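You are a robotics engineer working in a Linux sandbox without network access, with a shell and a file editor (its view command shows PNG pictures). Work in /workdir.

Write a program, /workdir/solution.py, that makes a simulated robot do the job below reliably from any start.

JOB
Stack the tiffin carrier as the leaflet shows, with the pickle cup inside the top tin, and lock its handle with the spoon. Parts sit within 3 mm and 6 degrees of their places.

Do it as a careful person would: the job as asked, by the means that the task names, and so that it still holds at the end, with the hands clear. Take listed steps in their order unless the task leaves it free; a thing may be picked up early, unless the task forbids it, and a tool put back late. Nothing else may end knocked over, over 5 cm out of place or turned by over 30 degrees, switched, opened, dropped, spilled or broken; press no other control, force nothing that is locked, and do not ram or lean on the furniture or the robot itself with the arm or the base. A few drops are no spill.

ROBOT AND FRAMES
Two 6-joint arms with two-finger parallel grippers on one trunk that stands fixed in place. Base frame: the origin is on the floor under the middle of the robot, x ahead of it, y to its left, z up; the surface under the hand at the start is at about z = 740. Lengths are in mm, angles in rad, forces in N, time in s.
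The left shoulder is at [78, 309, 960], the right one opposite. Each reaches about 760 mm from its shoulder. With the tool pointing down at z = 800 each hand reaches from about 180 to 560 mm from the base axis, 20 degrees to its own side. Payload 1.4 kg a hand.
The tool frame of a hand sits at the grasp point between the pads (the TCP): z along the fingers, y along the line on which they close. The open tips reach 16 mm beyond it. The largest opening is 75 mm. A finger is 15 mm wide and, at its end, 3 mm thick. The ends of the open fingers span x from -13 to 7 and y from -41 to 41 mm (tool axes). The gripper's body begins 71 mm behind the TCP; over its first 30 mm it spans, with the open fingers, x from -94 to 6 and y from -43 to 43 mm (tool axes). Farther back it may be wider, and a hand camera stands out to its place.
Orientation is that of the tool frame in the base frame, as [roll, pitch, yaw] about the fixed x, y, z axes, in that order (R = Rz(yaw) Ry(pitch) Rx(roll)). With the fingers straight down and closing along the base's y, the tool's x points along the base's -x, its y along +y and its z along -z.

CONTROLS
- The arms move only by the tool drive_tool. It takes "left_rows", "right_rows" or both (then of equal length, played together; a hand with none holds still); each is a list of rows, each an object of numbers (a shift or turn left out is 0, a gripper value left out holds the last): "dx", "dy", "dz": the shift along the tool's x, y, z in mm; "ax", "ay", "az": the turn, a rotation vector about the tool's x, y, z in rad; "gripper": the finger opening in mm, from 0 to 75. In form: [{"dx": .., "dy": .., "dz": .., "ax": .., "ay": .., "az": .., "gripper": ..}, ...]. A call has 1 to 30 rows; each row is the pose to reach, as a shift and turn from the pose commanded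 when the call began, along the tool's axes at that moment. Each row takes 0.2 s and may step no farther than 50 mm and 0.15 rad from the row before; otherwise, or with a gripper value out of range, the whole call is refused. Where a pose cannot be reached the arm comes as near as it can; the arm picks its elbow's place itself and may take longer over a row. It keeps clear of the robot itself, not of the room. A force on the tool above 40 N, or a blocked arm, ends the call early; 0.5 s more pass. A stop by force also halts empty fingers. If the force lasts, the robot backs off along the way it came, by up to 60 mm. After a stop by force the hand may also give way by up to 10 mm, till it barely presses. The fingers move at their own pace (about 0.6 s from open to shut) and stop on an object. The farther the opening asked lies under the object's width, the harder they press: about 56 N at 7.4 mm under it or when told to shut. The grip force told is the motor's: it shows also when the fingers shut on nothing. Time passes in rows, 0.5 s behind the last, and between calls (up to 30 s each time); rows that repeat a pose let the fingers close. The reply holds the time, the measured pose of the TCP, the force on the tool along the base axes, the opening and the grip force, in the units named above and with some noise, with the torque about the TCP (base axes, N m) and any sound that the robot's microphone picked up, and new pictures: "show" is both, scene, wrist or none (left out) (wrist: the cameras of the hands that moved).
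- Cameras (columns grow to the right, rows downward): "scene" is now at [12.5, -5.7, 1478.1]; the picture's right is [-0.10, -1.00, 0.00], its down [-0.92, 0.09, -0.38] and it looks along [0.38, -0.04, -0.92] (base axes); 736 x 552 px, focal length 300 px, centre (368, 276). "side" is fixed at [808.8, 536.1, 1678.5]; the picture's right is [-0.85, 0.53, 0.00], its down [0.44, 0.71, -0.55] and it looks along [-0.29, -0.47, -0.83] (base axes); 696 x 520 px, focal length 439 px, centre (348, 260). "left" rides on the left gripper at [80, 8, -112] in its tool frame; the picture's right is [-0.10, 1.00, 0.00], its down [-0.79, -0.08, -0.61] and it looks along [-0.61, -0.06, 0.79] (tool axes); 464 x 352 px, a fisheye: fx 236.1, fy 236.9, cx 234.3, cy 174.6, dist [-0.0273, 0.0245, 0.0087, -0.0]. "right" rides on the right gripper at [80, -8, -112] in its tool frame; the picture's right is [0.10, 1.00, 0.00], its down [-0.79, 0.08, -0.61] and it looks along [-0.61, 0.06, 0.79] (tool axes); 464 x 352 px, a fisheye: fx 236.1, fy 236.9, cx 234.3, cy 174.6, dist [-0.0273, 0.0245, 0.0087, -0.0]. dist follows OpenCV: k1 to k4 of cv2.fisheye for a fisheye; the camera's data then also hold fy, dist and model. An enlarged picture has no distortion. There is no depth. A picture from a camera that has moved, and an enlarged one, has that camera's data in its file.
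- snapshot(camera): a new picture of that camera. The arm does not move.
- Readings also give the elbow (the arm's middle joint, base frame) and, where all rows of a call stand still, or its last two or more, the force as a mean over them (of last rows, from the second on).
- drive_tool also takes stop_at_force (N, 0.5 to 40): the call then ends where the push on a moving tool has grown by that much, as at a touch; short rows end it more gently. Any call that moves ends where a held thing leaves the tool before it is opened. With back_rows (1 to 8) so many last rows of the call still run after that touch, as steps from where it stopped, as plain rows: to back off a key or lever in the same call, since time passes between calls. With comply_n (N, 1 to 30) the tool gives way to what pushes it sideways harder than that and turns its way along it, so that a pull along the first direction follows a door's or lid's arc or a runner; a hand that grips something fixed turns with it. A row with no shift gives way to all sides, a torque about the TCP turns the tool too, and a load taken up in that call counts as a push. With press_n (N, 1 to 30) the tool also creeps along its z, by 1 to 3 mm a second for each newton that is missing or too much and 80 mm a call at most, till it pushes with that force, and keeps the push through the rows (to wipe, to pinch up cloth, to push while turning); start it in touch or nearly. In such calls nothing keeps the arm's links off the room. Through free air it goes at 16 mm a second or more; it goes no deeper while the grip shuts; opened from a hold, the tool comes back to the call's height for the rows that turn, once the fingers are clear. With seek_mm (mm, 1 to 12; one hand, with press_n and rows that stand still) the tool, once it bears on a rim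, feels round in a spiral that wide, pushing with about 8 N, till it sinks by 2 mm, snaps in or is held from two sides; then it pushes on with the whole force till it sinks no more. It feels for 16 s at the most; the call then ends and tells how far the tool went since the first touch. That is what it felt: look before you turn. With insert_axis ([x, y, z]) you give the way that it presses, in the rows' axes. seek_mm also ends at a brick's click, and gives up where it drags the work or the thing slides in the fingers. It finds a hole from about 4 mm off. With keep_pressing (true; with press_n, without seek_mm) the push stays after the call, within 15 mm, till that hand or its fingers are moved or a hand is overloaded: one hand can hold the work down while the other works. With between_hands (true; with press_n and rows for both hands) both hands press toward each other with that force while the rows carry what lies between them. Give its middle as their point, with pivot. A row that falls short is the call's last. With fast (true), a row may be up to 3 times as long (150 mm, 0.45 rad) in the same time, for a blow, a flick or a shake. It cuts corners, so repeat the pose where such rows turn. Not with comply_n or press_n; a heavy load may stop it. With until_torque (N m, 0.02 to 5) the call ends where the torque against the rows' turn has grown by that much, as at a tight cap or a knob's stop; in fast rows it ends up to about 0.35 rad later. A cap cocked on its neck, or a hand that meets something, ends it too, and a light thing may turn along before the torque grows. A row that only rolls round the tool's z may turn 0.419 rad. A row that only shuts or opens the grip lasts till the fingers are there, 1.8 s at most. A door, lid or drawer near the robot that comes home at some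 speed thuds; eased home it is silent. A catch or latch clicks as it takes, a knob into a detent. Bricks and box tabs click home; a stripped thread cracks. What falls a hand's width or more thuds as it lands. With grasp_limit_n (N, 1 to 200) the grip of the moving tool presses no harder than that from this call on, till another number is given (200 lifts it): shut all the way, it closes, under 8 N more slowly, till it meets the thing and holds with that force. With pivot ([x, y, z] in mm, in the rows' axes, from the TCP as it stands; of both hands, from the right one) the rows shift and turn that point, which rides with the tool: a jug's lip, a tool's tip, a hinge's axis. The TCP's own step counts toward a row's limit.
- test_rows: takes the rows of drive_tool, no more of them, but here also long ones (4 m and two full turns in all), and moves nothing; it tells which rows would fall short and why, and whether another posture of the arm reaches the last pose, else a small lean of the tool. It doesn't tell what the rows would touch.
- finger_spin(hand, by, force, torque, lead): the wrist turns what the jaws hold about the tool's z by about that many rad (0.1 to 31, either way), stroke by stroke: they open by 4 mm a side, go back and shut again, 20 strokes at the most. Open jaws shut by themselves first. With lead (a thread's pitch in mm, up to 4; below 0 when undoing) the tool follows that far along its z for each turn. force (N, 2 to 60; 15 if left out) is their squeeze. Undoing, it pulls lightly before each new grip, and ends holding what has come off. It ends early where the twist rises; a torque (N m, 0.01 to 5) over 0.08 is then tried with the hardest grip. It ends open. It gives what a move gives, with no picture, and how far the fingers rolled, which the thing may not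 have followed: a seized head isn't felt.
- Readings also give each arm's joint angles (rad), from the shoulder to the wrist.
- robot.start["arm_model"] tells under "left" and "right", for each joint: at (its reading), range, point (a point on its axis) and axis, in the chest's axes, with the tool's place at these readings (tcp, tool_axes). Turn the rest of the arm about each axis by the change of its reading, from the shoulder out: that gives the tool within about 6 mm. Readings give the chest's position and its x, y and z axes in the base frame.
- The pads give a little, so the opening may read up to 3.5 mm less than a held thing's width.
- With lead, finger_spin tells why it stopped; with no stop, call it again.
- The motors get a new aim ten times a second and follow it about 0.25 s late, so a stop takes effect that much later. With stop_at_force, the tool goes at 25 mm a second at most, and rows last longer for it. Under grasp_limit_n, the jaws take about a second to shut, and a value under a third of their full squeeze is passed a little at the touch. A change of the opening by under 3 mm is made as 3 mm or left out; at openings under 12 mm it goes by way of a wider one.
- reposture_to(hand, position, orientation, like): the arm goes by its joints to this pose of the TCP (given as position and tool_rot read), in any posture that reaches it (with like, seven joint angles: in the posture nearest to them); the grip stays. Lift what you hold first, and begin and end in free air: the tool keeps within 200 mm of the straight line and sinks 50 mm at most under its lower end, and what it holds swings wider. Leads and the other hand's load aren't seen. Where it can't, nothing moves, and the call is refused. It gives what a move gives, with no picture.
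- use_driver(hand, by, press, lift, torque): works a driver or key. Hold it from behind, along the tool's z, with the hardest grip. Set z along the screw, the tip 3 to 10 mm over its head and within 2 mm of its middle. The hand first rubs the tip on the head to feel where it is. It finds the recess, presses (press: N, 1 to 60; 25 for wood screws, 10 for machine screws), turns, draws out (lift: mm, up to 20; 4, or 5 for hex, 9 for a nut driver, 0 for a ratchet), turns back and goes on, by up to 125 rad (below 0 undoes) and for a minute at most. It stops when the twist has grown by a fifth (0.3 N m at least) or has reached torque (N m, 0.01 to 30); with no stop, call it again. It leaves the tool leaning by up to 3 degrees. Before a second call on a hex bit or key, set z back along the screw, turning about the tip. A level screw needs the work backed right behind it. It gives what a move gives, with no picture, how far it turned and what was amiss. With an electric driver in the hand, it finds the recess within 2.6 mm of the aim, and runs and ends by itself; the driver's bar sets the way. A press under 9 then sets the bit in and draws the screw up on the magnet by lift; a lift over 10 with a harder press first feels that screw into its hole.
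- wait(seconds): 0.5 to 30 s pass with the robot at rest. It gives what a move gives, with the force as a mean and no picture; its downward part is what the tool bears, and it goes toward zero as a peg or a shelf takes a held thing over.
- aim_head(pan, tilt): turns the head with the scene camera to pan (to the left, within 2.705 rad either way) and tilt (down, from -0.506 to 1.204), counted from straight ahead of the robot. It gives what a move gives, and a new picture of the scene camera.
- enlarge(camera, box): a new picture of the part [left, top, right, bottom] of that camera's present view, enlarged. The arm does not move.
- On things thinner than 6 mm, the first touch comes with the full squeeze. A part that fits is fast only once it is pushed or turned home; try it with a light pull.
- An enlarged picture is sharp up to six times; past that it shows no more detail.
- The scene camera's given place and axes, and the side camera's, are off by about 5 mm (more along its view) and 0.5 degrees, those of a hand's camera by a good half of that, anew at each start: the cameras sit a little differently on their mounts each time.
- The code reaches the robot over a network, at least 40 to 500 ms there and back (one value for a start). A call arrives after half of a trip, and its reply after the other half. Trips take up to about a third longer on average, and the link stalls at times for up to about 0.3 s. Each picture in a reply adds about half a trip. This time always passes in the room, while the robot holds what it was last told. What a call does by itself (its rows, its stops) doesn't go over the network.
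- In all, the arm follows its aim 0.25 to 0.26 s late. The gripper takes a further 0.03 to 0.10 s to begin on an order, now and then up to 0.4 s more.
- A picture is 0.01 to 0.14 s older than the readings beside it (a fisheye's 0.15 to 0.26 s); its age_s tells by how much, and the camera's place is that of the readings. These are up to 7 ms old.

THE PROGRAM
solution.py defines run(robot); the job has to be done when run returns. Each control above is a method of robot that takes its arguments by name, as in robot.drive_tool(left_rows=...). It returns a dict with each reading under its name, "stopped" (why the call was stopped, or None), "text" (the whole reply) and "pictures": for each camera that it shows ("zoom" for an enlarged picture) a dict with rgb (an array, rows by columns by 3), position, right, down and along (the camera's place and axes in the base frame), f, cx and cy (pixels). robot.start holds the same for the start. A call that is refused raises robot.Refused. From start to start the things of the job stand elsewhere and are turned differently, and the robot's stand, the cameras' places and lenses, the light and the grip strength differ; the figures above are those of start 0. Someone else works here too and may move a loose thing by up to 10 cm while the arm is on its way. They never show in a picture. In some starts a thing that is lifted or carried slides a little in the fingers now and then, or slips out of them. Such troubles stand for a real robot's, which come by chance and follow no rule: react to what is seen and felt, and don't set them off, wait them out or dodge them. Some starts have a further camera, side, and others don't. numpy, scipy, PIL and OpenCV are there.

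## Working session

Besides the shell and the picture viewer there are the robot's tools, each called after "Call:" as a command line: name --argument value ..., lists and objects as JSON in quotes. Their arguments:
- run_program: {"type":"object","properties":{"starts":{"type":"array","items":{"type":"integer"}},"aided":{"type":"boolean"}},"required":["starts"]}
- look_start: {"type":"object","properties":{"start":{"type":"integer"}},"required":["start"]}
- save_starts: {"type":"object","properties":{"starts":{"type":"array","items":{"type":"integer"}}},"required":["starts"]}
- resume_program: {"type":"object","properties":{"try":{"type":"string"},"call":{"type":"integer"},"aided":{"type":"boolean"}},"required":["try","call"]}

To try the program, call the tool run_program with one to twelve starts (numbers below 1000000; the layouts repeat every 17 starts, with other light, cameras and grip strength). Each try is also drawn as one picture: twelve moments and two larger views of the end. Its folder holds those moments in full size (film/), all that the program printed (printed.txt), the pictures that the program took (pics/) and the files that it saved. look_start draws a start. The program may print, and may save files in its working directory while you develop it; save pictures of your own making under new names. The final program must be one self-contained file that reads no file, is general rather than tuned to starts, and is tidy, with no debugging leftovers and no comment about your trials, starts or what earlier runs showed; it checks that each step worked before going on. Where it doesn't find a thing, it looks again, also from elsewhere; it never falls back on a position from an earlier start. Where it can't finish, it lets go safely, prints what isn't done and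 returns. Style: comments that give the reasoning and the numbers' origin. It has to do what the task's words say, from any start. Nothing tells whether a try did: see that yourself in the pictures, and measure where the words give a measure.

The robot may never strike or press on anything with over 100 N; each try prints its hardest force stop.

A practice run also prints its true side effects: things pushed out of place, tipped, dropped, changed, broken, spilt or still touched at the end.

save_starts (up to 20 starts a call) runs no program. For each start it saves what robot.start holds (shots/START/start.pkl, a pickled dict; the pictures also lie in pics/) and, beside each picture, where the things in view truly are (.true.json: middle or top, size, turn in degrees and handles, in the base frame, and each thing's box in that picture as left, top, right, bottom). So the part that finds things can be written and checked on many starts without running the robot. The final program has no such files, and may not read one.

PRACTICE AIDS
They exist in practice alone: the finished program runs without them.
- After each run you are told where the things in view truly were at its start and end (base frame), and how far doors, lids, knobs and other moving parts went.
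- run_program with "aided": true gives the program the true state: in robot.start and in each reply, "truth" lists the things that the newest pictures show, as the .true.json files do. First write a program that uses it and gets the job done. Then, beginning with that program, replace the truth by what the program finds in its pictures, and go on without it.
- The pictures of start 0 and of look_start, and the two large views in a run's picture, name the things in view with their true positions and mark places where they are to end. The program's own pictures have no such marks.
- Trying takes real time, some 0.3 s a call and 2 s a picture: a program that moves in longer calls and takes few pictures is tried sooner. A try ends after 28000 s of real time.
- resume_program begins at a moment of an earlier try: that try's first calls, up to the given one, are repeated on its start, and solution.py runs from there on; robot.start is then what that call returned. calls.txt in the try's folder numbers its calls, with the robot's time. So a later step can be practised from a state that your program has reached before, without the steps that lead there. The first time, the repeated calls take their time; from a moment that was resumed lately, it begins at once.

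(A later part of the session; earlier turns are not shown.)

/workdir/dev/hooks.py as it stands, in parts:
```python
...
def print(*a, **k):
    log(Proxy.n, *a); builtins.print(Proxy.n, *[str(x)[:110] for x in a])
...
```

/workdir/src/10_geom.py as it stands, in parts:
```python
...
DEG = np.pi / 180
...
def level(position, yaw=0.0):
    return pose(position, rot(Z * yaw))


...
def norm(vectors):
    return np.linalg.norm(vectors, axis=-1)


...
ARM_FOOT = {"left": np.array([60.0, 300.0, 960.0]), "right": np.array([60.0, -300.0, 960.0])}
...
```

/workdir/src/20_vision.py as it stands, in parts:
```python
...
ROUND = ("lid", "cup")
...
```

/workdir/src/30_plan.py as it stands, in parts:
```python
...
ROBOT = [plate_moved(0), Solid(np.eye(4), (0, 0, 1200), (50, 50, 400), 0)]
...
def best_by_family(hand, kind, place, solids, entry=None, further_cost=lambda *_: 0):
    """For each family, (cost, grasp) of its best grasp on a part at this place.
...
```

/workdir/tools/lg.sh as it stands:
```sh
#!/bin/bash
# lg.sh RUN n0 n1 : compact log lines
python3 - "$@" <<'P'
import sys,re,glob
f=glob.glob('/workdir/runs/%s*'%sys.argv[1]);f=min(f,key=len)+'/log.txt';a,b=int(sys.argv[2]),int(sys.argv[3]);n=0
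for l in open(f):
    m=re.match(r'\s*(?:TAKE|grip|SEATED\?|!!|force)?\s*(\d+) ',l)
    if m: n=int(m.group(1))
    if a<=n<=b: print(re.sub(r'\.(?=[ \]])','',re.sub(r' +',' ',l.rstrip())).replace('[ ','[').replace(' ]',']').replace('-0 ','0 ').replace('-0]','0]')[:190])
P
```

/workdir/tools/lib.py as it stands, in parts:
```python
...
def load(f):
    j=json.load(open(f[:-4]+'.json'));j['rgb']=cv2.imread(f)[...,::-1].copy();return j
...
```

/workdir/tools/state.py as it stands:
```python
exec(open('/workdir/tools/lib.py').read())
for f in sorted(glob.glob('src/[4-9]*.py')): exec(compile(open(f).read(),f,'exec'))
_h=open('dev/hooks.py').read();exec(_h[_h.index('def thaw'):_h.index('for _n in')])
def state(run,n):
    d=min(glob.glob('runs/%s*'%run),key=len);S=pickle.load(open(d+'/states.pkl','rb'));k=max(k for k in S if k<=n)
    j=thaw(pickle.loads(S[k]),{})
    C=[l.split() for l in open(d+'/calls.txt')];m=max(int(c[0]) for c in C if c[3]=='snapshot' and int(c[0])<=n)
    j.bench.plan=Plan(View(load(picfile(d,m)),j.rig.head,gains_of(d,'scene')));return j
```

Call:
run_program --starts '[107,108,110,111,112,113,114,115,116,117,118,120]' --aided true

```text
start 107: the program ran to its end; ended at 656 s after 306 calls; force stops 0; side effects: none; picture: runs/045_start107/film.png
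truly, at the start (base frame, mm): tiffin frame middle [522.0, 108.0, 829.0], turned -101.0 degrees; tiffin tin middle [587.0, 333.0, 764.0], turned 153.0 degrees; tin lid middle [420.0, 285.0, 750.0], turned -90.0 degrees; tiffin tin middle [684.0, -93.0, 764.0], turned 90.0 degrees; tin lid middle [485.0, -57.0, 750.0], turned -151.0 degrees; tiffin tin middle [566.0, 505.0, 764.0], turned -86.0 degrees; tin lid middle [401.0, -255.0, 750.0], turned 44.0 degrees; pickle cup middle [317.0, 375.0, 752.0], turned 167.0 degrees; carrying handle middle [392.0, 121.0, 763.0], turned 81.0 degrees; locking spoon middle [292.0, 59.0, 761.0], turned -93.0 degrees; spoon rest middle [293.0, 64.0, 752.0], turned -93.0 degrees
truly, at the end (base frame, mm): tiffin frame middle [408.0, 1.0, 829.0], turned -92.0 degrees; tiffin tin middle [410.0, 0.0, 815.0], turned 88.0 degrees; tin lid middle [410.0, -1.0, 832.0], turned -33.0 degrees; tiffin tin middle [763.0, -69.0, 764.0], turned 90.0 degrees; tin lid middle [536.0, -201.0, 750.0], turned -151.0 degrees; tiffin tin middle [410.0, 0.0, 769.0], turned 88.0 degrees; tin lid middle [410.0, 1.0, 785.0], turned 91.0 degrees; pickle cup middle [317.0, 375.0, 752.0], turned 167.0 degrees; carrying handle middle [396.0, -419.0, 763.0], turned 90.0 degrees; locking spoon middle [292.0, 59.0, 761.0], turned -93.0 degrees
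279 Trying again: the tin isn't where it was
286 Trying again: no tin is in view and in reach
290 Trying again: no tin is in view and in reach
294 Trying again: no tin is in view and in reach
298 Trying again: no tin is in view and in reach
302 Trying again: no tin is in view and in reach
306 Not done, as no tin is in view and in reach. Still to go on: tin, cup, lid, handle, spoon.
lid@25 han@57 fra@83 tin@115 ok lid@156 ok tin@192 ok lid@229 ok tin@276 cpu 122

start 108: the program ran to its end; ended at 1033 s after 642 calls; force stops 0; side effects: none; picture: runs/045_start108/film.png
truly, at the start (base frame, mm): tiffin frame middle [423.0, -32.0, 829.0], turned 78.0 degrees; tiffin tin middle [474.0, 192.0, 764.0], turned -100.0 degrees; tin lid middle [333.0, 181.0, 750.0], turned -94.0 degrees; tiffin tin middle [544.0, -266.0, 764.0], turned 83.0 degrees; tin lid middle [401.0, -226.0, 750.0], turned -80.0 degrees; tiffin tin middle [432.0, 379.0, 764.0], turned -48.0 degrees; tin lid middle [348.0, -405.0, 750.0], turned -61.0 degrees; pickle cup middle [570.0, -124.0, 752.0], turned 121.0 degrees; carrying handle middle [295.0, -47.0, 763.0], turned -98.0 degrees; locking spoon middle [196.0, 1.0, 761.0], turned -105.0 degrees; spoon rest middle [198.0, 6.0, 752.0], turned -105.0 degrees
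truly, at the end (base frame, mm): tiffin frame middle [398.0, -52.0, 829.0], turned 83.0 degrees; tiffin tin middle [399.0, -52.0, 815.0], turned -97.0 degrees; tin lid middle [399.0, -51.0, 878.0], turned -112.0 degrees; tiffin tin middle [399.0, -52.0, 769.0], turned -97.0 degrees; tin lid middle [400.0, -51.0, 785.0], turned -108.0 degrees; tiffin tin middle [399.0, -52.0, 862.0], turned -97.0 degrees; tin lid middle [400.0, -51.0, 832.0], turned 112.0 degrees; pickle cup middle [399.0, -53.0, 854.0], turned 154.0 degrees; carrying handle middle [399.0, -51.0, 911.0], turned -97.0 degrees; locking spoon middle [395.0, -71.0, 896.0], turned -97.0 degrees
han@48 fra@78 tin@114 ok lid@158 ok tin@198 tin@233 ok lid@277 ok tin@319 ok cup@358 ok lid@418 ok han@464 ok spo@515 spo@584 cpu 129

start 110: the program ran to its end; ended at 1009 s after 609 calls; force stops 0; side effects: none; picture: runs/045_start110/film.png
truly, at the start (base frame, mm): tiffin frame middle [434.0, 162.0, 829.0], turned 177.0 degrees; tiffin tin middle [532.0, 370.0, 764.0], turned -74.0 degrees; tin lid middle [354.0, 348.0, 750.0], turned 49.0 degrees; tiffin tin middle [540.0, -25.0, 764.0], turned 90.0 degrees; tin lid middle [305.0, 3.0, 750.0], turned -83.0 degrees; tiffin tin middle [513.0, 593.0, 764.0], turned 115.0 degrees; tin lid middle [466.0, -208.0, 750.0], turned 125.0 degrees; pickle cup middle [342.0, 533.0, 752.0], turned -148.0 degrees; carrying handle middle [285.0, 165.0, 763.0], turned -116.0 degrees; locking spoon middle [181.0, 210.0, 761.0], turned -90.0 degrees; spoon rest middle [181.0, 215.0, 752.0], turned -90.0 degrees
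truly, at the end (base frame, mm): tiffin frame middle [353.0, 1.0, 829.0], turned -93.0 degrees; tiffin tin middle [355.0, 1.0, 815.0], turned 87.0 degrees; tin lid middle [355.0, 0.0, 832.0], turned 16.0 degrees; tiffin tin middle [355.0, 1.0, 862.0], turned 87.0 degrees; tin lid middle [354.0, 1.0, 878.0], turned 15.0 degrees; tiffin tin middle [355.0, 0.0, 769.0], turned -93.0 degrees; tin lid middle [355.0, 0.0, 785.0], turned 112.0 degrees; pickle cup middle [354.0, 1.0, 854.0], turned 51.0 degrees; carrying handle middle [354.0, 2.0, 911.0], turned -93.0 degrees; locking spoon middle [352.0, -18.0, 896.0], turned -94.0 degrees; spoon rest middle [182.0, 208.0, 752.0], turned -95.0 degrees
lid@52 fra@83 tin@119 ok lid@165 ok tin@204 ok lid@241 ok tin@279 ok cup@321 ok lid@366 ok han@411 ok spo@465 spo@534 spo@582 cpu 142

start 111: the program ran to its end; ended at 1014 s after 494 calls; force stops 0; side effects: none; picture: runs/045_start111/film.png
truly, at the start (base frame, mm): tiffin frame middle [399.0, 119.0, 829.0], turned -96.0 degrees; tiffin tin middle [462.0, 293.0, 764.0], turned -53.0 degrees; tin lid middle [234.0, 314.0, 750.0], turned 11.0 degrees; tiffin tin middle [645.0, 57.0, 764.0], turned -18.0 degrees; tin lid middle [341.0, -62.0, 750.0], turned -128.0 degrees; tiffin tin middle [416.0, 520.0, 764.0], turned -148.0 degrees; tin lid middle [633.0, -158.0, 750.0], turned 180.0 degrees; pickle cup middle [253.0, 439.0, 752.0], turned 28.0 degrees; carrying handle middle [281.0, 127.0, 763.0], turned -90.0 degrees; locking spoon middle [209.0, 99.0, 761.0], turned -94.0 degrees; spoon rest middle [210.0, 104.0, 752.0], turned -94.0 degrees
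truly, at the end (base frame, mm): tiffin frame middle [353.0, -22.0, 829.0], turned -99.0 degrees; tiffin tin middle [354.0, -22.0, 815.0], turned -99.0 degrees; tin lid middle [354.0, -23.0, 832.0], turned -98.0 degrees; tiffin tin middle [353.0, -22.0, 862.0], turned -99.0 degrees; tin lid middle [354.0, -22.0, 785.0], turned -167.0 degrees; tiffin tin middle [354.0, -23.0, 769.0], turned 81.0 degrees; tin lid middle [353.0, -21.0, 878.0], turned -90.0 degrees; pickle cup middle [352.0, -21.0, 854.0], turned -10.0 degrees; carrying handle middle [354.0, -21.0, 911.0], turned -99.0 degrees; locking spoon middle [349.0, -41.0, 896.0], turned -99.0 degrees; spoon rest middle [209.0, 104.0, 752.0], turned -93.0 degrees
lid@26 fra@51 tin@80 ok lid@117 ok tin@152 ok lid@181 ok tin@218 ok cup@257 ok lid@294 ok han@330 ok spo@369 spo@424 spo@469 cpu 69

start 112: the program ran to its end; ended at 997 s after 529 calls; force stops 0; side effects: none; picture: runs/045_start112/film.png
truly, at the start (base frame, mm): tiffin frame middle [404.0, 7.0, 829.0], turned -95.0 degrees; tiffin tin middle [520.0, 186.0, 764.0], turned -118.0 degrees; tin lid middle [312.0, 173.0, 750.0], turned -92.0 degrees; tiffin tin middle [586.0, -75.0, 764.0], turned 104.0 degrees; tin lid middle [340.0, -147.0, 750.0], turned -79.0 degrees; tiffin tin middle [366.0, 466.0, 764.0], turned -42.0 degrees; tin lid middle [364.0, -316.0, 750.0], turned 48.0 degrees; pickle cup middle [316.0, 278.0, 752.0], turned -176.0 degrees; carrying handle middle [285.0, 20.0, 763.0], turned -90.0 degrees; locking spoon middle [194.0, -52.0, 761.0], turned -75.0 degrees; spoon rest middle [193.0, -47.0, 752.0], turned -75.0 degrees
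truly, at the end (base frame, mm): tiffin frame middle [369.0, -4.0, 829.0], turned -93.0 degrees; tiffin tin middle [371.0, -3.0, 815.0], turned 87.0 degrees; tin lid middle [371.0, -4.0, 878.0], turned -55.0 degrees; tiffin tin middle [371.0, -4.0, 862.0], turned 87.0 degrees; tin lid middle [371.0, -3.0, 832.0], turned -2.0 degrees; tiffin tin middle [370.0, -5.0, 769.0], turned -93.0 degrees; tin lid middle [370.0, -4.0, 785.0], turned 117.0 degrees; pickle cup middle [370.0, -3.0, 854.0], turned -165.0 degrees; carrying handle middle [370.0, -3.0, 911.0], turned -93.0 degrees; locking spoon middle [368.0, -22.0, 896.0], turned -93.0 degrees
han@24 fra@48 tin@84 ok lid@123 ok tin@163 ok lid@203 ok tin@242 tin@276 ok cup@312 ok lid@344 ok han@384 ok spo@428 spo@493 cpu 83

start 113: the program ran to its end; ended at 1245 s after 659 calls; force stops 0; side effects: none; picture: runs/045_start113/film.png
truly, at the start (base frame, mm): tiffin frame middle [523.0, 144.0, 829.0], turned -121.0 degrees; tiffin tin middle [447.0, 353.0, 764.0], turned -94.0 degrees; tin lid middle [301.0, 364.0, 750.0], turned -106.0 degrees; tiffin tin middle [549.0, -73.0, 764.0], turned 84.0 degrees; tin lid middle [377.0, -53.0, 750.0], turned -103.0 degrees; tiffin tin middle [535.0, 531.0, 764.0], turned 146.0 degrees; tin lid middle [395.0, -218.0, 750.0], turned 8.0 degrees; pickle cup middle [344.0, 506.0, 752.0], turned -25.0 degrees; carrying handle middle [353.0, 175.0, 763.0], turned -80.0 degrees; locking spoon middle [257.0, 147.0, 761.0], turned -96.0 degrees; spoon rest middle [258.0, 153.0, 752.0], turned -96.0 degrees
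truly, at the end (base frame, mm): tiffin frame middle [358.0, 2.0, 829.0], turned -93.0 degrees; tiffin tin middle [359.0, 2.0, 769.0], turned 87.0 degrees; tin lid middle [359.0, 1.0, 878.0], turned 105.0 degrees; tiffin tin middle [358.0, 1.0, 815.0], turned 87.0 degrees; tin lid middle [358.0, 2.0, 832.0], turned -57.0 degrees; tiffin tin middle [359.0, 2.0, 862.0], turned 87.0 degrees; tin lid middle [359.0, 2.0, 785.0], turned -65.0 degrees; pickle cup middle [359.0, 3.0, 854.0], turned -79.0 degrees; carrying handle middle [359.0, 3.0, 911.0], turned -94.0 degrees; locking spoon middle [356.0, -18.0, 896.0], turned -94.0 degrees; spoon rest middle [258.0, 153.0, 752.0], turned -97.0 degrees
lid@27 fra@55 tin@88 ok lid@121 ok tin@155 tin@182 ok lid@214 ok tin@254 ok cup@290 ok lid@318 ok han@358 ok spo@411 spo@477 spo@562 spo@595 spo@626 cpu 103

start 114: the program ran to its end; ended at 1302 s after 607 calls; force stops 0; side effects: none; picture: runs/045_start114/film.png
truly, at the start (base frame, mm): tiffin frame middle [429.0, 139.0, 829.0], turned -138.0 degrees; tiffin tin middle [440.0, 395.0, 764.0], turned -100.0 degrees; tin lid middle [276.0, 513.0, 750.0], turned -131.0 degrees; tiffin tin middle [621.0, 35.0, 764.0], turned -163.0 degrees; tin lid middle [283.0, -151.0, 750.0], turned -150.0 degrees; tiffin tin middle [457.0, 602.0, 764.0], turned -140.0 degrees; tin lid middle [529.0, -197.0, 750.0], turned -171.0 degrees; pickle cup middle [263.0, 370.0, 752.0], turned -13.0 degrees; carrying handle middle [281.0, 167.0, 763.0], turned -87.0 degrees; locking spoon middle [202.0, 190.0, 761.0], turned -98.0 degrees; spoon rest middle [203.0, 195.0, 752.0], turned -98.0 degrees
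truly, at the end (base frame, mm): tiffin frame middle [365.0, 0.0, 829.0], turned -94.0 degrees; tiffin tin middle [365.0, 0.0, 769.0], turned 86.0 degrees; tin lid middle [366.0, -1.0, 878.0], turned 66.0 degrees; tiffin tin middle [366.0, 0.0, 862.0], turned 86.0 degrees; tin lid middle [366.0, 1.0, 832.0], turned -175.0 degrees; tiffin tin middle [366.0, 0.0, 815.0], turned 86.0 degrees; tin lid middle [365.0, 0.0, 785.0], turned 176.0 degrees; pickle cup middle [366.0, 0.0, 854.0], turned 177.0 degrees; carrying handle middle [365.0, 2.0, 911.0], turned -94.0 degrees; locking spoon middle [362.0, -19.0, 896.0], turned -94.0 degrees; spoon rest middle [203.0, 194.0, 752.0], turned -99.0 degrees
216 Trying again: the tin has slipped out
fra@28 tin@63 ok lid@97 ok tin@135 ok lid@172 ok tin@207 tin@224 ok cup@254 NO cup@285 NO cup@310 ok lid@357 ok han@399 ok spo@447 spo@508 spo@555 spo@581 cpu 78

start 115: the program ran to its end; ended at 1044 s after 618 calls; force stops 0; side effects: none; picture: runs/045_start115/film.png
truly, at the start (base frame, mm): tiffin frame middle [461.0, 11.0, 829.0], turned -72.0 degrees; tiffin tin middle [453.0, 188.0, 764.0], turned -91.0 degrees; tin lid middle [261.0, 190.0, 750.0], turned -110.0 degrees; tiffin tin middle [451.0, -160.0, 764.0], turned -169.0 degrees; tin lid middle [271.0, -287.0, 750.0], turned -78.0 degrees; tiffin tin middle [281.0, 419.0, 764.0], turned -106.0 degrees; tin lid middle [514.0, -344.0, 750.0], turned -65.0 degrees; pickle cup middle [411.0, 324.0, 752.0], turned -102.0 degrees; carrying handle middle [312.0, -90.0, 763.0], turned 107.0 degrees; locking spoon middle [188.0, 3.0, 761.0], turned -93.0 degrees; spoon rest middle [189.0, 8.0, 752.0], turned -93.0 degrees; leaflet middle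 [674.0, 296.0, 873.0], turned -97.0 degrees
truly, at the end (base frame, mm): tiffin frame middle [368.0, -20.0, 829.0], turned -95.0 degrees; tiffin tin middle [369.0, -20.0, 862.0], turned -95.0 degrees; tin lid middle [368.0, -20.0, 878.0], turned -125.0 degrees; tiffin tin middle [369.0, -20.0, 769.0], turned -95.0 degrees; tin lid middle [370.0, -19.0, 832.0], turned 87.0 degrees; tiffin tin middle [369.0, -20.0, 815.0], turned 85.0 degrees; tin lid middle [369.0, -19.0, 785.0], turned -60.0 degrees; pickle cup middle [369.0, -20.0, 854.0], turned 122.0 degrees; carrying handle middle [368.0, -20.0, 911.0], turned -94.0 degrees; locking spoon middle [366.0, -38.0, 896.0], turned -95.0 degrees
51 Trying again: the handle isn't where it was
han@48 han@62 fra@92 tin@131 ok lid@172 ok tin@214 ok lid@255 ok tin@294 ok cup@333 NO cup@362 ok lid@392 ok han@447 ok spo@498 spo@570 cpu 106

start 116: the program ran to its end; ended at 1433 s after 673 calls; force stops 0; side effects: none; picture: runs/045_start116/film.png
truly, at the start (base frame, mm): tiffin frame middle [543.0, 94.0, 829.0], turned -9.0 degrees; tiffin tin middle [579.0, 292.0, 764.0], turned -77.0 degrees; tin lid middle [420.0, 235.0, 750.0], turned -90.0 degrees; tiffin tin middle [572.0, -114.0, 764.0], turned 43.0 degrees; tin lid middle [405.0, -119.0, 750.0], turned -78.0 degrees; tiffin tin middle [378.0, 464.0, 764.0], turned 109.0 degrees; tin lid middle [546.0, -310.0, 750.0], turned 137.0 degrees; pickle cup middle [400.0, 339.0, 752.0], turned 129.0 degrees; carrying handle middle [407.0, 64.0, 763.0], turned -95.0 degrees; locking spoon middle [294.0, 103.0, 761.0], turned -90.0 degrees; spoon rest middle [294.0, 109.0, 752.0], turned -90.0 degrees
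truly, at the end (base frame, mm): tiffin frame middle [404.0, -3.0, 829.0], turned -92.0 degrees; tiffin tin middle [405.0, -3.0, 862.0], turned -92.0 degrees; tin lid middle [405.0, -4.0, 878.0], turned -82.0 degrees; tiffin tin middle [405.0, -3.0, 815.0], turned 88.0 degrees; tin lid middle [404.0, -3.0, 785.0], turned -32.0 degrees; tiffin tin middle [404.0, -3.0, 769.0], turned -92.0 degrees; tin lid middle [405.0, -3.0, 832.0], turned 145.0 degrees; pickle cup middle [405.0, -4.0, 854.0], turned 126.0 degrees; carrying handle middle [404.0, -2.0, 911.0], turned 88.0 degrees; locking spoon middle [402.0, -23.0, 896.0], turned -93.0 degrees
lid@27 han@53 fra@80 tin@113 ok lid@153 ok tin@196 ok lid@238 ok tin@287 ok cup@324 NO cup@373 NO cup@413 ok lid@439 ok han@481 ok spo@524 spo@583 spo@638 cpu 85

start 117: the program ran to its end; ended at 1195 s after 680 calls; force stops 0; side effects: none; picture: runs/045_start117/film.png
truly, at the start (base frame, mm): tiffin frame middle [504.0, 44.0, 829.0], turned 86.0 degrees; tiffin tin middle [472.0, 220.0, 764.0], turned 95.0 degrees; tin lid middle [227.0, 248.0, 750.0], turned -89.0 degrees; tiffin tin middle [561.0, -105.0, 764.0], turned 2.0 degrees; tin lid middle [313.0, -162.0, 750.0], turned 0.0 degrees; tiffin tin middle [420.0, 388.0, 764.0], turned -32.0 degrees; tin lid middle [542.0, -285.0, 750.0], turned 19.0 degrees; pickle cup middle [292.0, 356.0, 752.0], turned -19.0 degrees; carrying handle middle [349.0, 114.0, 763.0], turned -94.0 degrees; locking spoon middle [203.0, 42.0, 761.0], turned -113.0 degrees; spoon rest middle [205.0, 47.0, 752.0], turned -113.0 degrees
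truly, at the end (base frame, mm): tiffin frame middle [426.0, -43.0, 829.0], turned 82.0 degrees; tiffin tin middle [427.0, -42.0, 815.0], turned 82.0 degrees; tin lid middle [426.0, -42.0, 878.0], turned -137.0 degrees; tiffin tin middle [426.0, -42.0, 769.0], turned 82.0 degrees; tin lid middle [427.0, -42.0, 832.0], turned -18.0 degrees; tiffin tin middle [427.0, -42.0, 862.0], turned -98.0 degrees; tin lid middle [427.0, -42.0, 785.0], turned 21.0 degrees; pickle cup middle [427.0, -43.0, 854.0], turned -35.0 degrees; carrying handle middle [426.0, -42.0, 911.0], turned -97.0 degrees; locking spoon middle [422.0, -61.0, 896.0], turned -98.0 degrees
58 Trying again: the frame isn't where it was
585 Trying again: the spoon doesn't line up with its place
tin@24 fra@55 fra@68 tin@100 ok lid@144 ok tin@186 tin@216 ok lid@257 ok tin@296 ok cup@334 ok lid@380 ok han@426 ok spo@479 spo@540 spo@591 spo@650 cpu 163

start 118: the program ran to its end; ended at 901 s after 509 calls; force stops 0; side effects: none; picture: runs/045_start118/film.png
truly, at the start (base frame, mm): tiffin frame middle [489.0, -29.0, 829.0], turned 58.0 degrees; tiffin tin middle [486.0, 189.0, 764.0], turned -116.0 degrees; tin lid middle [316.0, 144.0, 750.0], turned -75.0 degrees; tiffin tin middle [618.0, -203.0, 764.0], turned 162.0 degrees; tin lid middle [309.0, -177.0, 750.0], turned -88.0 degrees; tiffin tin middle [496.0, 388.0, 764.0], turned 99.0 degrees; tin lid middle [432.0, -349.0, 750.0], turned -159.0 degrees; pickle cup middle [333.0, 308.0, 752.0], turned 14.0 degrees; carrying handle middle [314.0, -22.0, 763.0], turned -104.0 degrees; locking spoon middle [215.0, -43.0, 761.0], turned -92.0 degrees; spoon rest middle [215.0, -38.0, 752.0], turned -92.0 degrees
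truly, at the end (base frame, mm): tiffin frame middle [375.0, 1.0, 829.0], turned 90.0 degrees; tiffin tin middle [376.0, 1.0, 862.0], turned 90.0 degrees; tin lid middle [375.0, 0.0, 785.0], turned -7.0 degrees; tiffin tin middle [375.0, 1.0, 769.0], turned -91.0 degrees; tin lid middle [376.0, 2.0, 878.0], turned -138.0 degrees; tiffin tin middle [376.0, 1.0, 815.0], turned -90.0 degrees; tin lid middle [376.0, 2.0, 832.0], turned -149.0 degrees; pickle cup middle [376.0, 2.0, 854.0], turned 15.0 degrees; carrying handle middle [375.0, 3.0, 911.0], turned 90.0 degrees; locking spoon middle [374.0, -17.0, 896.0], turned -90.0 degrees
132 Trying again: the lid isn't where it was
han@24 fra@55 tin@86 ok lid@129 lid@139 ok tin@180 ok lid@217 ok tin@252 ok cup@286 ok lid@326 ok han@362 ok spo@409 spo@467 cpu 78

start 120: the program ran to its end; ended at 1124 s after 565 calls; force stops 0; side effects: none; picture: runs/045_start120/film.png
truly, at the start (base frame, mm): tiffin frame middle [471.0, 62.0, 829.0], turned 19.0 degrees; tiffin tin middle [494.0, 285.0, 764.0], turned -44.0 degrees; tin lid middle [318.0, 217.0, 750.0], turned -90.0 degrees; tiffin tin middle [563.0, -114.0, 764.0], turned -89.0 degrees; tin lid middle [279.0, -187.0, 750.0], turned -120.0 degrees; tiffin tin middle [476.0, 460.0, 764.0], turned -176.0 degrees; tin lid middle [561.0, -388.0, 750.0], turned -158.0 degrees; pickle cup middle [251.0, 406.0, 752.0], turned 146.0 degrees; carrying handle middle [336.0, 70.0, 763.0], turned -99.0 degrees; locking spoon middle [207.0, 123.0, 761.0], turned -98.0 degrees; spoon rest middle [208.0, 129.0, 752.0], turned -98.0 degrees
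truly, at the end (base frame, mm): tiffin frame middle [375.0, -2.0, 829.0], turned 88.0 degrees; tiffin tin middle [376.0, -3.0, 815.0], turned -92.0 degrees; tin lid middle [375.0, -3.0, 785.0], turned -3.0 degrees; tiffin tin middle [376.0, -3.0, 862.0], turned -92.0 degrees; tin lid middle [376.0, -3.0, 832.0], turned -131.0 degrees; tiffin tin middle [376.0, -3.0, 769.0], turned 88.0 degrees; tin lid middle [376.0, -3.0, 878.0], turned -140.0 degrees; pickle cup middle [376.0, -2.0, 854.0], turned 120.0 degrees; carrying handle middle [376.0, -1.0, 911.0], turned 88.0 degrees; locking spoon middle [373.0, -22.0, 896.0], turned -92.0 degrees; spoon rest middle [208.0, 128.0, 752.0], turned -98.0 degrees
348 Trying again: the lid isn't where it was
han@27 fra@55 tin@95 ok lid@145 ok tin@181 ok lid@221 ok tin@260 ok cup@300 ok lid@345 ok lid@356 ok han@390 ok spo@445 spo@507 cpu 87
```

```bash
cd /workdir
sed -n '/^# -.*arm\|^ARM_FOOT/,$p' src/10_geom.py | head -90; cat > tools/t_reach.py <<'E'
exec(open('/workdir/tools/state.py').read())
foot=ARM_FOOT['right']
for kind in ('tin','lid','cup','handle','frame'):
    o=[]
    for yaw in ([0] if kind in ROUND else range(0,180,20)):
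        far=0
        for r in range(500,800,10):
            if best_by_family('right',kind,level((foot[0]+r,foot[1],740),yaw*DEG),ROBOT): far=r
        o.append(far)
    print(kind,o)
import json
D={}
for f in sorted(glob.glob('shots/*/pics/000_scene.true.json'))[:40]:
    n=int(f.split('/')[1])
    if n<17:
        T=json.load(open(f));T=T if isinstance(T,list) else T.get('things',T)
        for t in T: D.setdefault(t['name'],[]).append(int(min(norm(np.array(t['centre'][:2])-F[:2]) for F in ARM_FOOT.values())))
for k,v in D.items(): print(k,len(v),sorted(v)[-12:])
E
python3 tools/t_reach.py
```

```text
ARM_FOOT = {"left": np.array([60.0, 300.0, 960.0]), "right": np.array([60.0, -300.0, 960.0])}
SHOULDER_OUT, UPPER_ARM, FOREARM, WRIST_DROP = 20.0, 264.0, 252.24, 74.0
WRIST_IN_TOOL = np.array([-44.0, 0.0, -166.3])
FOREARM_KINK, LINK_RADIUS = 0.2402, 40.0
JOINT_LOW = np.array([-2.58, -1.536, 0.2, -1.536, -1.536, -2.059])  # bend 0 is singular
JOINT_HIGH = np.array([2.58, 2.059, 2.81, 1.536, 1.536, 2.059])


def joints_for(hand, tools):
    """Joint angles for one or many tool poses; too far away shows as bend 0."""
    axes = tools[..., :3, :3]
    wrist = tools[..., :3, 3] + axes @ WRIST_IN_TOOL - ARM_FOOT[hand]
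    swing = np.arctan2(wrist[..., 1], wrist[..., 0])
    c, s = np.cos(swing)[..., None], np.sin(swing)[..., None]
    upright = axes @ FINGERS_DOWN
    outward = c * upright[..., 0, :] + s * upright[..., 1, :]
    sideways = c * upright[..., 1, :] - s * upright[..., 0, :]
    pitch = np.arctan2(outward[..., 2], upright[..., 2, 2])
    side = -np.arcsin(np.clip(sideways[..., 2], -1, 1))
    roll = np.arctan2(sideways[..., 0], sideways[..., 1])
    out = norm(wrist[..., :2]) + WRIST_DROP * np.sin(pitch) - SHOULDER_OUT
    up = wrist[..., 2] + WRIST_DROP * np.cos(pitch)
    cosine = (out**2 + up**2 - UPPER_ARM**2 - FOREARM**2) / (2 * UPPER_ARM * FOREARM)
    bend = np.arccos(np.clip(cosine, -1, 1))
    shoulder = np.arctan2(out, up) - np.arctan2(
        FOREARM * np.sin(bend), UPPER_ARM + FOREARM * np.cos(bend))
    wrist_pitch = pitch - shoulder - bend - FOREARM_KINK + np.pi
    return np.stack([swing, shoulder, bend, wrist_pitch, side, roll], axis=-1)


def tools_at(hand, joints):
    """Tool poses for rows of joint angles."""
    swing, shoulder, bend, wrist_pitch, side, roll = np.atleast_2d(joints).T
    pitch = wrist_pitch + shoulder + bend + FOREARM_KINK - np.pi
    out = (SHOULDER_OUT + UPPER_ARM * np.sin(shoulder) + FOREARM * np.sin(shoulder + bend)
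           - WRIST_DROP * np.sin(pitch))
    up = (UPPER_ARM * np.cos(shoulder) + FOREARM * np.cos(shoulder + bend)
          - WRIST_DROP * np.cos(pitch))
    wrist = ARM_FOOT[hand] + np.column_stack([out * np.cos(swing), out * np.sin(swing), up])
    axes = (rot(np.outer(swing, Z)) @ rot(np.outer(pitch, Y)) @ rot(np.outer(side, X))
            @ rot(np.outer(roll, Z)) @ FINGERS_DOWN)
    tools = np.tile(np.eye(4), (len(swing), 1, 1))
    tools[:, :3, :3], tools[:, :3, 3] = axes, wrist - axes @ WRIST_IN_TOOL
    return tools


def link_points(hand, tools):
    """At each tool pose, middles of the wrist's jutting motor, of the wrist and of the forearm."""
    swing, shoulder, bend, wrist_pitch, *_ = joints_for(hand, tools).T[..., None]

    def along(angle):
        return np.sin(angle) * (np.cos(swing) * X + np.sin(swing) * Y) + np.cos(angle) * Z

    end = (ARM_FOOT[hand] + SHOULDER_OUT * along(np.pi / 2) + UPPER_ARM * along(shoulder)
           + FOREARM * along(shoulder + bend))
    wrist = apply(tools, WRIST_IN_TOOL[None])[:, 0]
    slope = shoulder + bend + FOREARM_KINK
    middles = [wrist + 60 * along(slope + wrist_pitch - np.pi / 2), wrist, (wrist + end) / 2]
    middles += [end - back * along(slope) for back in range(0, 250, 48)]
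    return np.stack(middles, axis=1)


def joint_room(hand, tools):
    """How far (rad) the tightest joint is from its end at these poses."""
    joints = joints_for(hand, tools)
    return np.minimum(joints - JOINT_LOW, JOINT_HIGH - joints).min(axis=-1)

tin [680, 680, 680, 680, 670, 670, 680, 680, 680]
lid [630]
cup [630]
handle [640, 630, 610, 620, 640, 640, 620, 610, 630]
frame [720, 700, 650, 670, 670, 670, 670, 650, 700]
tiffin frame 17 [451, 451, 474, 488, 494, 500, 507, 507, 512, 525, 544, 619]
tiffin tin 51 [544, 545, 547, 553, 553, 566, 572, 620, 630, 633, 657, 675]
tin lid 51 [417, 418, 418, 456, 476, 480, 482, 486, 489, 494, 508, 590]
pickle cup 17 [267, 270, 273, 278, 342, 350, 351, 365, 394, 456, 468, 539]
carrying handle 17 [328, 330, 343, 345, 358, 359, 359, 376, 377, 407, 419, 463]
locking spoon 17 [250, 259, 281, 294, 300, 305, 320, 323, 328, 334, 339, 379]
spoon rest 17 [247, 257, 285, 291, 302, 304, 316, 319, 324, 331, 338, 375]
leaflet 3 [614, 644, 709]
```

```bash
cd /workdir; for r in 040 043 044 045; do echo -n "$r: "; grep -h -A1 "SEATED?.* cup" runs/${r}_*/log.txt | grep -c False; done; tools/lg.sh 045_start116 324 440 | grep -v "examine \(spoon\|frame\|lid\|handle\)\|in hand" | cut -c1-150;  tools/lg.sh 045_start114 254 356 | grep -v "examine \(spoon\|frame\|lid\|handle\)\|in hand\|sight_part tin" | cut -c1-150
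```

```text
040: 5
043: 3
044: 2
045: 5
TAKE 324 t=696 cup left [400.3 342.3 740] -> [404.4 -0.7 842.6] lean 20 cost 3.1 None
 grip 325 58 -> 58.3 shift [0 0 0] skew [0 0 0] sag [-0.6 -2.6 -3.7 -3.3 -3.2 0.8] F [1.5 0.9 0]
 327 sight_part cup 1.00/1.00 [399.9 336 737.5] t1.2 y0 d[-0.4 -6.3 -2.5] r[-0.4 1.2 0] F[-3 -2 1] T 400 339 740 y129 t0
 329 sight_part cup 1.00/1.00 [400.2 342.2 740] t0.1 y0 d[-0.1 -0.1 0] r[-0.1 0.1 0] F[-1 0 0] T 400 339 740 y129 t0
 331 sight_part cup 0.97/0.97 [400.5 341.6 739.3] t0.4 y0 d[0.2 -0.7 -0.7] r[-0.4 -0.2 0] F[0 0 1] T 400 339 740 y129 t0
 333 sight_part cup 0.98/0.98 [400.8 342.3 740.2] t0.2 y0 d[0.5 0 0.2] r[-0.2 -0.2 0] F[-1 0 -1] T 400 339 740 y129 t0
 grip 334 0 -> 44.7 shift [-1.8 6.1 3.1] skew [1 -0.9 0] sag [-0.7 -1.3 -2.9 -2 -0.6 1.5] F [1.7 -0.1 0.4]
 337 sight_part tin 0.94/0.74 [404.1 -1.4 837.5] t1.1 y-92 d[-0.4 -0.6 -0.4] r[0 1.1 -0.7] F[4 -2 1] T 405 -3 838 y-92 t0
 339 sight_part tin 0.94/0.69 [405.6 0 837.5] t0.1 y-91 d[1.1 0.7 -0.4] r[0.1 0 0.3] F[2 -1 1] T 405 -3 838 y-92 t0
 341 sight_part tin 0.86/0.69 [404.3 -1.2 837.9] t0.2 y-92 d[-0.2 -0.5 0] r[-0.2 0 0] F[0 -1 1] T 405 -3 838 y-92 t0
 346 sight_part tin 0.83/0.62 [403.9 -2 838.5] t0.2 y-92 d[-0.6 -1.3 0.6] r[-0.2 -0.1 -0.1] F[2 -3 0] T 405 -3 838 y-92 t0
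 348 sight_part tin 0.81/0.61 [404.9 -0.4 837.5] t0.1 y-91 d[0.4 0.3 -0.4] r[0.1 0 0.1] F[-3 1 -1] T 405 -3 838 y-92 t0
 353 sight_part tin 0.81/0.58 [404.1 -1.3 838] t0.2 y-92 d[-0.4 -0.6 0.1] r[-0.2 0 -0.1] F[0 1 1] T 405 -3 838 y-92 t0
 357 sight_part tin 0.82/0.60 [404.4 -1 837.9] t0.1 y-92 d[-0.1 -0.3 0] r[0.1 0 0] F[1 -1 1] T 405 -3 838 y-92 t0
 359 sight_part tin 0.84/0.61 [405 0 837.8] t0.1 y-91 d[0.5 0.7 0] r[0 0 0.1] F[1 -1 1] T 405 -3 838 y-92 t0
 361 sight_part tin 0.82/0.59 [404.9 -0.3 837.7] t0.0 y-91 d[0.4 0.5 -0.2] r[0 0 0.1] F[-2 2 0] T 405 -3 838 y-92 t0
 365 sight_part tin 0.81/0.59 [404.3 -0.7 838.1] t0.1 y-92 d[-0.2 0 0.2] r[-0.1 0 -0.1] F[-2 2 1] T 405 -3 838 y-92 t0
 367 sight_part tin 0.83/0.60 [404.4 -0.9 837.9] t0.1 y-92 d[-0.1 -0.2 0] r[0.1 -0.1 0] F[2 -2 2] T 405 -3 838 y-92 t0
 grip 368 58 -> 57.7 shift [-2.6 1.1 0.3] skew [0.2 -1 0.4] sag [-1.5 8 -1.3 3 1.7 0.8] F [0.5 -0.2 0.3]
 373 examine cup in tin 0.97/0.97 [405.4 1.6 842.3] t0.8 y-92 d[0.9 2.4 -0.3] r[0.2 0.6 0] F[2 3 2] T 405 -1 842 y127 t0
SEATED? 373 5 cup [0.9 2.4 -0.3] [0.2 0.6 0]
 -> False
TAKE 373 t=803 cup right [405.4 1.6 842.3] -> [404.5 -0.8 842.6] lean 20 cost 3.2 None
 grip 374 58 -> 57.4 shift [0 0 0] skew [0 0 0] sag [-0.3 -1.5 -3.3 0.8 0 0.2] F [-0.2 -1.3 0.4]
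 376 sight_part tin 0.84/0.74 [402.9 1.2 837.6] t2.4 y-91 d[-1.6 2 -0.3] r[1.9 1.3 0.4] F[-3 -3 -1] T 405 -3 838 y-92 t0
 378 sight_part tin 0.85/0.69 [405.2 -1.3 838.5] t0.1 y-92 d[0.7 -0.5 0.6] r[0 -0.1 -0.2] F[0 0 1] T 405 -3 838 y-92 t0
 381 sight_part tin 0.81/0.58 [404 -0.3 838.4] t0.2 y-92 d[-0.5 0.5 0.5] r[0.1 -0.1 0] F[1 0 0] T 405 -3 838 y-92 t0
 grip 382 0 -> 44.9 shift [-0.5 1 -0.4] skew [-2 -1.1 -0.1] sag [-1 0.3 -2.2 -0.7 1.2 0.6] F [-1.9 -1.8 -0.3]
 385 sight_part tin 0.84/0.62 [405 -1 837.7] t0.1 y-92 d[0.5 -0.3 -0.2] r[0.1 0.1 -0.1] F[0 1 0] T 405 -3 838 y-92 t0
 387 sight_part tin 0.83/0.61 [405 -1.3 837.5] t0.1 y-92 d[0.5 -0.5 -0.4] r[-0.1 0 -0.1] F[0 0 1] T 405 -3 838 y-92 t0
 391 sight_part tin 0.84/0.61 [404.5 -0.7 838.2] t0.0 y-92 d[0 0 0.3] r[0 0 0] F[0 0 1] T 405 -3 838 y-92 t0
 395 sight_part tin 0.83/0.61 [403.7 -0.1 837.6] t0.0 y-91 d[-0.8 0.7 -0.3] r[0 0 0.1] F[-1 -1 0] T 405 -3 838 y-92 t0
 399 sight_part tin 0.78/0.57 [404.4 -0.6 838.3] t0.0 y-92 d[-0.1 0.2 0.4] r[0 0 0] F[0 0 2] T 405 -3 838 y-92 t0
 403 sight_part tin 0.83/0.61 [403.7 0 837.6] t0.0 y-91 d[-0.8 0.7 -0.3] r[0 0 0.1] F[3 0 3] T 405 -3 838 y-92 t0
 407 sight_part tin 0.84/0.60 [404.5 -0.7 838] t0.1 y-92 d[0 0.1 0.1] r[0 0 0] F[2 1 3] T 405 -3 838 y-92 t0
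 grip 408 58 -> 57.7 shift [0.1 0.2 0.2] skew [-2 -1.3 -0.3] sag [1.1 14.2 8.1 8.2 0.3 1] F [0.2 -0.5 1.4]
 413 examine cup in tin 0.99/0.99 [406.2 -0.2 842.3] t0.8 y-92 d[1.7 0.4 -0.4] r[0.1 0.6 0] F[1 -2 1] T 406 -3 842 y127 t0
SEATED? 413 5 cup [1.7 0.4 -0.4] [0.1 0.6 0]
 -> False
TAKE 413 t=890 cup right [406.2 -0.2 842.3] -> [404.5 -0.6 842.6] lean 20 cost 5.2 None
 415 sight_part tin 0.85/0.73 [402.5 1.5 837.6] t2.3 y-91 d[-2 2.1 -0.3] r[1.9 1.3 0.4] F[-3 -3 -1] T 405 -3 838 y-92 t0
 417 sight_part tin 0.84/0.67 [405.8 -1.9 838.6] t0.1 y-92 d[1.3 -1.3 0.7] r[0.1 -0.1 -0.3] F[-1 0 2] T 405 -3 838 y-92 t0
 422 sight_part tin 0.81/0.56 [403.9 0.7 838.3] t0.2 y-92 d[-0.6 1.2 0.4] r[0 -0.2 0.1] F[-6 -4 -1] T 405 -3 838 y-92 t0
 426 sight_part tin 0.78/0.56 [404.5 -0.4 837.8] t0.1 y-92 d[0 0.2 -0.1] r[0 0.1 0.1] F[-2 0 -1] T 405 -3 838 y-92 t0
 grip 427 0 -> 44.7 shift [-0.7 0.8 -0.1] skew [-2.1 -1.2 -0.2] sag [-0.7 -1.6 -4.5 1.5 2.7 -0.3] F [1.1 -0.2 0.4]
 430 sight_part tin 0.84/0.63 [404.2 -0.4 837.8] t0.1 y-92 d[-0.3 0.2 -0.1] r[0 0.1 0] F[1 0 1] T 405 -3 838 y-92 t0
 432 sight_part tin 0.81/0.58 [404.9 -1 837.9] t0.1 y-92 d[0.4 -0.4 -0.1] r[-0.1 0 -0.1] F[1 1 3] T 405 -3 838 y-92 t0
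 grip 433 58 -> 57.7 shift [-0.8 1 0.1] skew [-2 -1.3 -0.1] sag [-0.7 -2.7 -1.7 -1.6 1.8 0.4] F [-1.3 -1.2 2.1]
 438 examine cup in tin 0.98/0.98 [405 -1.2 842.3] t0.8 y-92 d[0.6 -0.6 -0.4] r[0.1 0.6 0] F[1 1 0] T 404 -4 842 y127 t0
SEATED? 438 5 cup [0.6 -0.6 -0.4] [0.1 0.6 0]
 -> True
TAKE 439 t=945 lid left [420.2 237.9 740] -> [404.5 -0.5 868.3] lean 30 cost 3.3 None
 grip 440 36 -> 35.7 shift [0 0 0] skew [0 0 0] sag [-0.8 4 -0.7 1.5 0.8 0.4] F [0.6 0 0.4]
TAKE 254 t=546 cup left [261.1 369.5 740] -> [363.1 -1 842.6] lean 20 cost 2.9 None
 grip 255 58 -> 58.0 shift [0 0 0] skew [0 0 0] sag [-0.1 -3.6 -1.7 -0.8 -4.4 1.4] F [1.2 1.3 0]
 257 sight_part cup 0.99/0.99 [265.9 374.5 739.2] t1.7 y0 d[4.9 5 -0.8] r[0.8 -1.5 0] F[-1 1 2] T 263 370 740 y-13 t0
 259 sight_part cup 1.00/1.00 [261.1 371.2 740.5] t0.1 y0 d[0.1 1.7 0.5] r[-0.1 0 0] F[0 -1 0] T 263 370 740 y-13 t0
 263 sight_part cup 0.99/0.99 [261.2 370.4 739.1] t0.7 y0 d[0.1 0.9 -0.9] r[0.7 0.2 0] F[3 1 -1] T 263 370 740 y-13 t0
 grip 264 0 -> 44.6 shift [-3 -6.1 1.6] skew [-1.4 1.3 0] sag [1.5 -1.3 -1.3 1.2 0.1 0.6] F [0.7 0 0.1]
 grip 280 58 -> 57.5 shift [-0.1 1 -2.1] skew [1.1 0.5 -3.1] sag [0.5 -1 0.4 0 1 0.6] F [-0.3 -0.7 -0.2]
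 285 examine cup in tin 0.99/0.99 [364.7 1.1 842.6] t0.5 y-94 d[1.6 2.1 -0.1] r[0.4 -0.4 0] F[2 3 1] T 366 2 844 y177 t1
SEATED? 285 5 cup [1.6 2.1 -0.1] [0.4 -0.4 0]
 -> False
TAKE 285 t=614 cup right [364.7 1.1 842.6] -> [363.1 -1 842.7] lean 20 cost 3.0 None
 grip 286 58 -> 57.7 shift [0 0 0] skew [0 0 0] sag [-0.6 -2 -0.6 -3.2 1.4 -0.1] F [0.8 -0.6 0.5]
 grip 297 0 -> 44.9 shift [-5.3 0.5 1.4] skew [-1.1 -0.6 -1.7] sag [-2.1 -5 -0.5 0.1 1.9 -0.1] F [1.1 1.2 -0.3]
 grip 305 58 -> 57.7 shift [-4.9 0.6 1.4] skew [-1.1 -0.6 -1.8] sag [-3.3 -2.9 -2.7 -0.2 3.6 0.6] F [-1.3 -1.3 0.2]
 310 examine cup in tin 0.99/0.99 [364.7 -2 842.6] t0.5 y-94 d[1.7 -1 -0.2] r[0.4 -0.4 0] F[2 -1 1] T 366 -1 844 y176 t1
SEATED? 310 5 cup [1.7 -1 -0.2] [0.4 -0.4 0]
 -> False
TAKE 310 t=665 cup left [364.7 -2 842.6] -> [363 -1 842.8] lean 20 cost 4.7 None
 grip 322 0 -> 44.9 shift [0 0.9 -2.5] skew [1.2 0.5 -3.1] sag [-1.2 -4.7 -0.2 -1.4 3.4 2.3] F [-1.2 0.9 -0.2]
 grip 351 58 -> 57.7 shift [0.2 1.2 -1.6] skew [1.1 0.3 -2.9] sag [-0.2 14.5 15 11 -2.5 4.6] F [-0.3 0.6 0.7]
 356 examine cup in tin 0.99/0.99 [364.7 -1.5 842.7] t0.4 y-94 d[1.6 -0.4 -0.2] r[0.3 -0.3 0] F[1 -1 0] T 366 0 844 y177 t1
SEATED? 356 5 cup [1.6 -0.4 -0.2] [0.3 -0.3 0]
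 -> True
```

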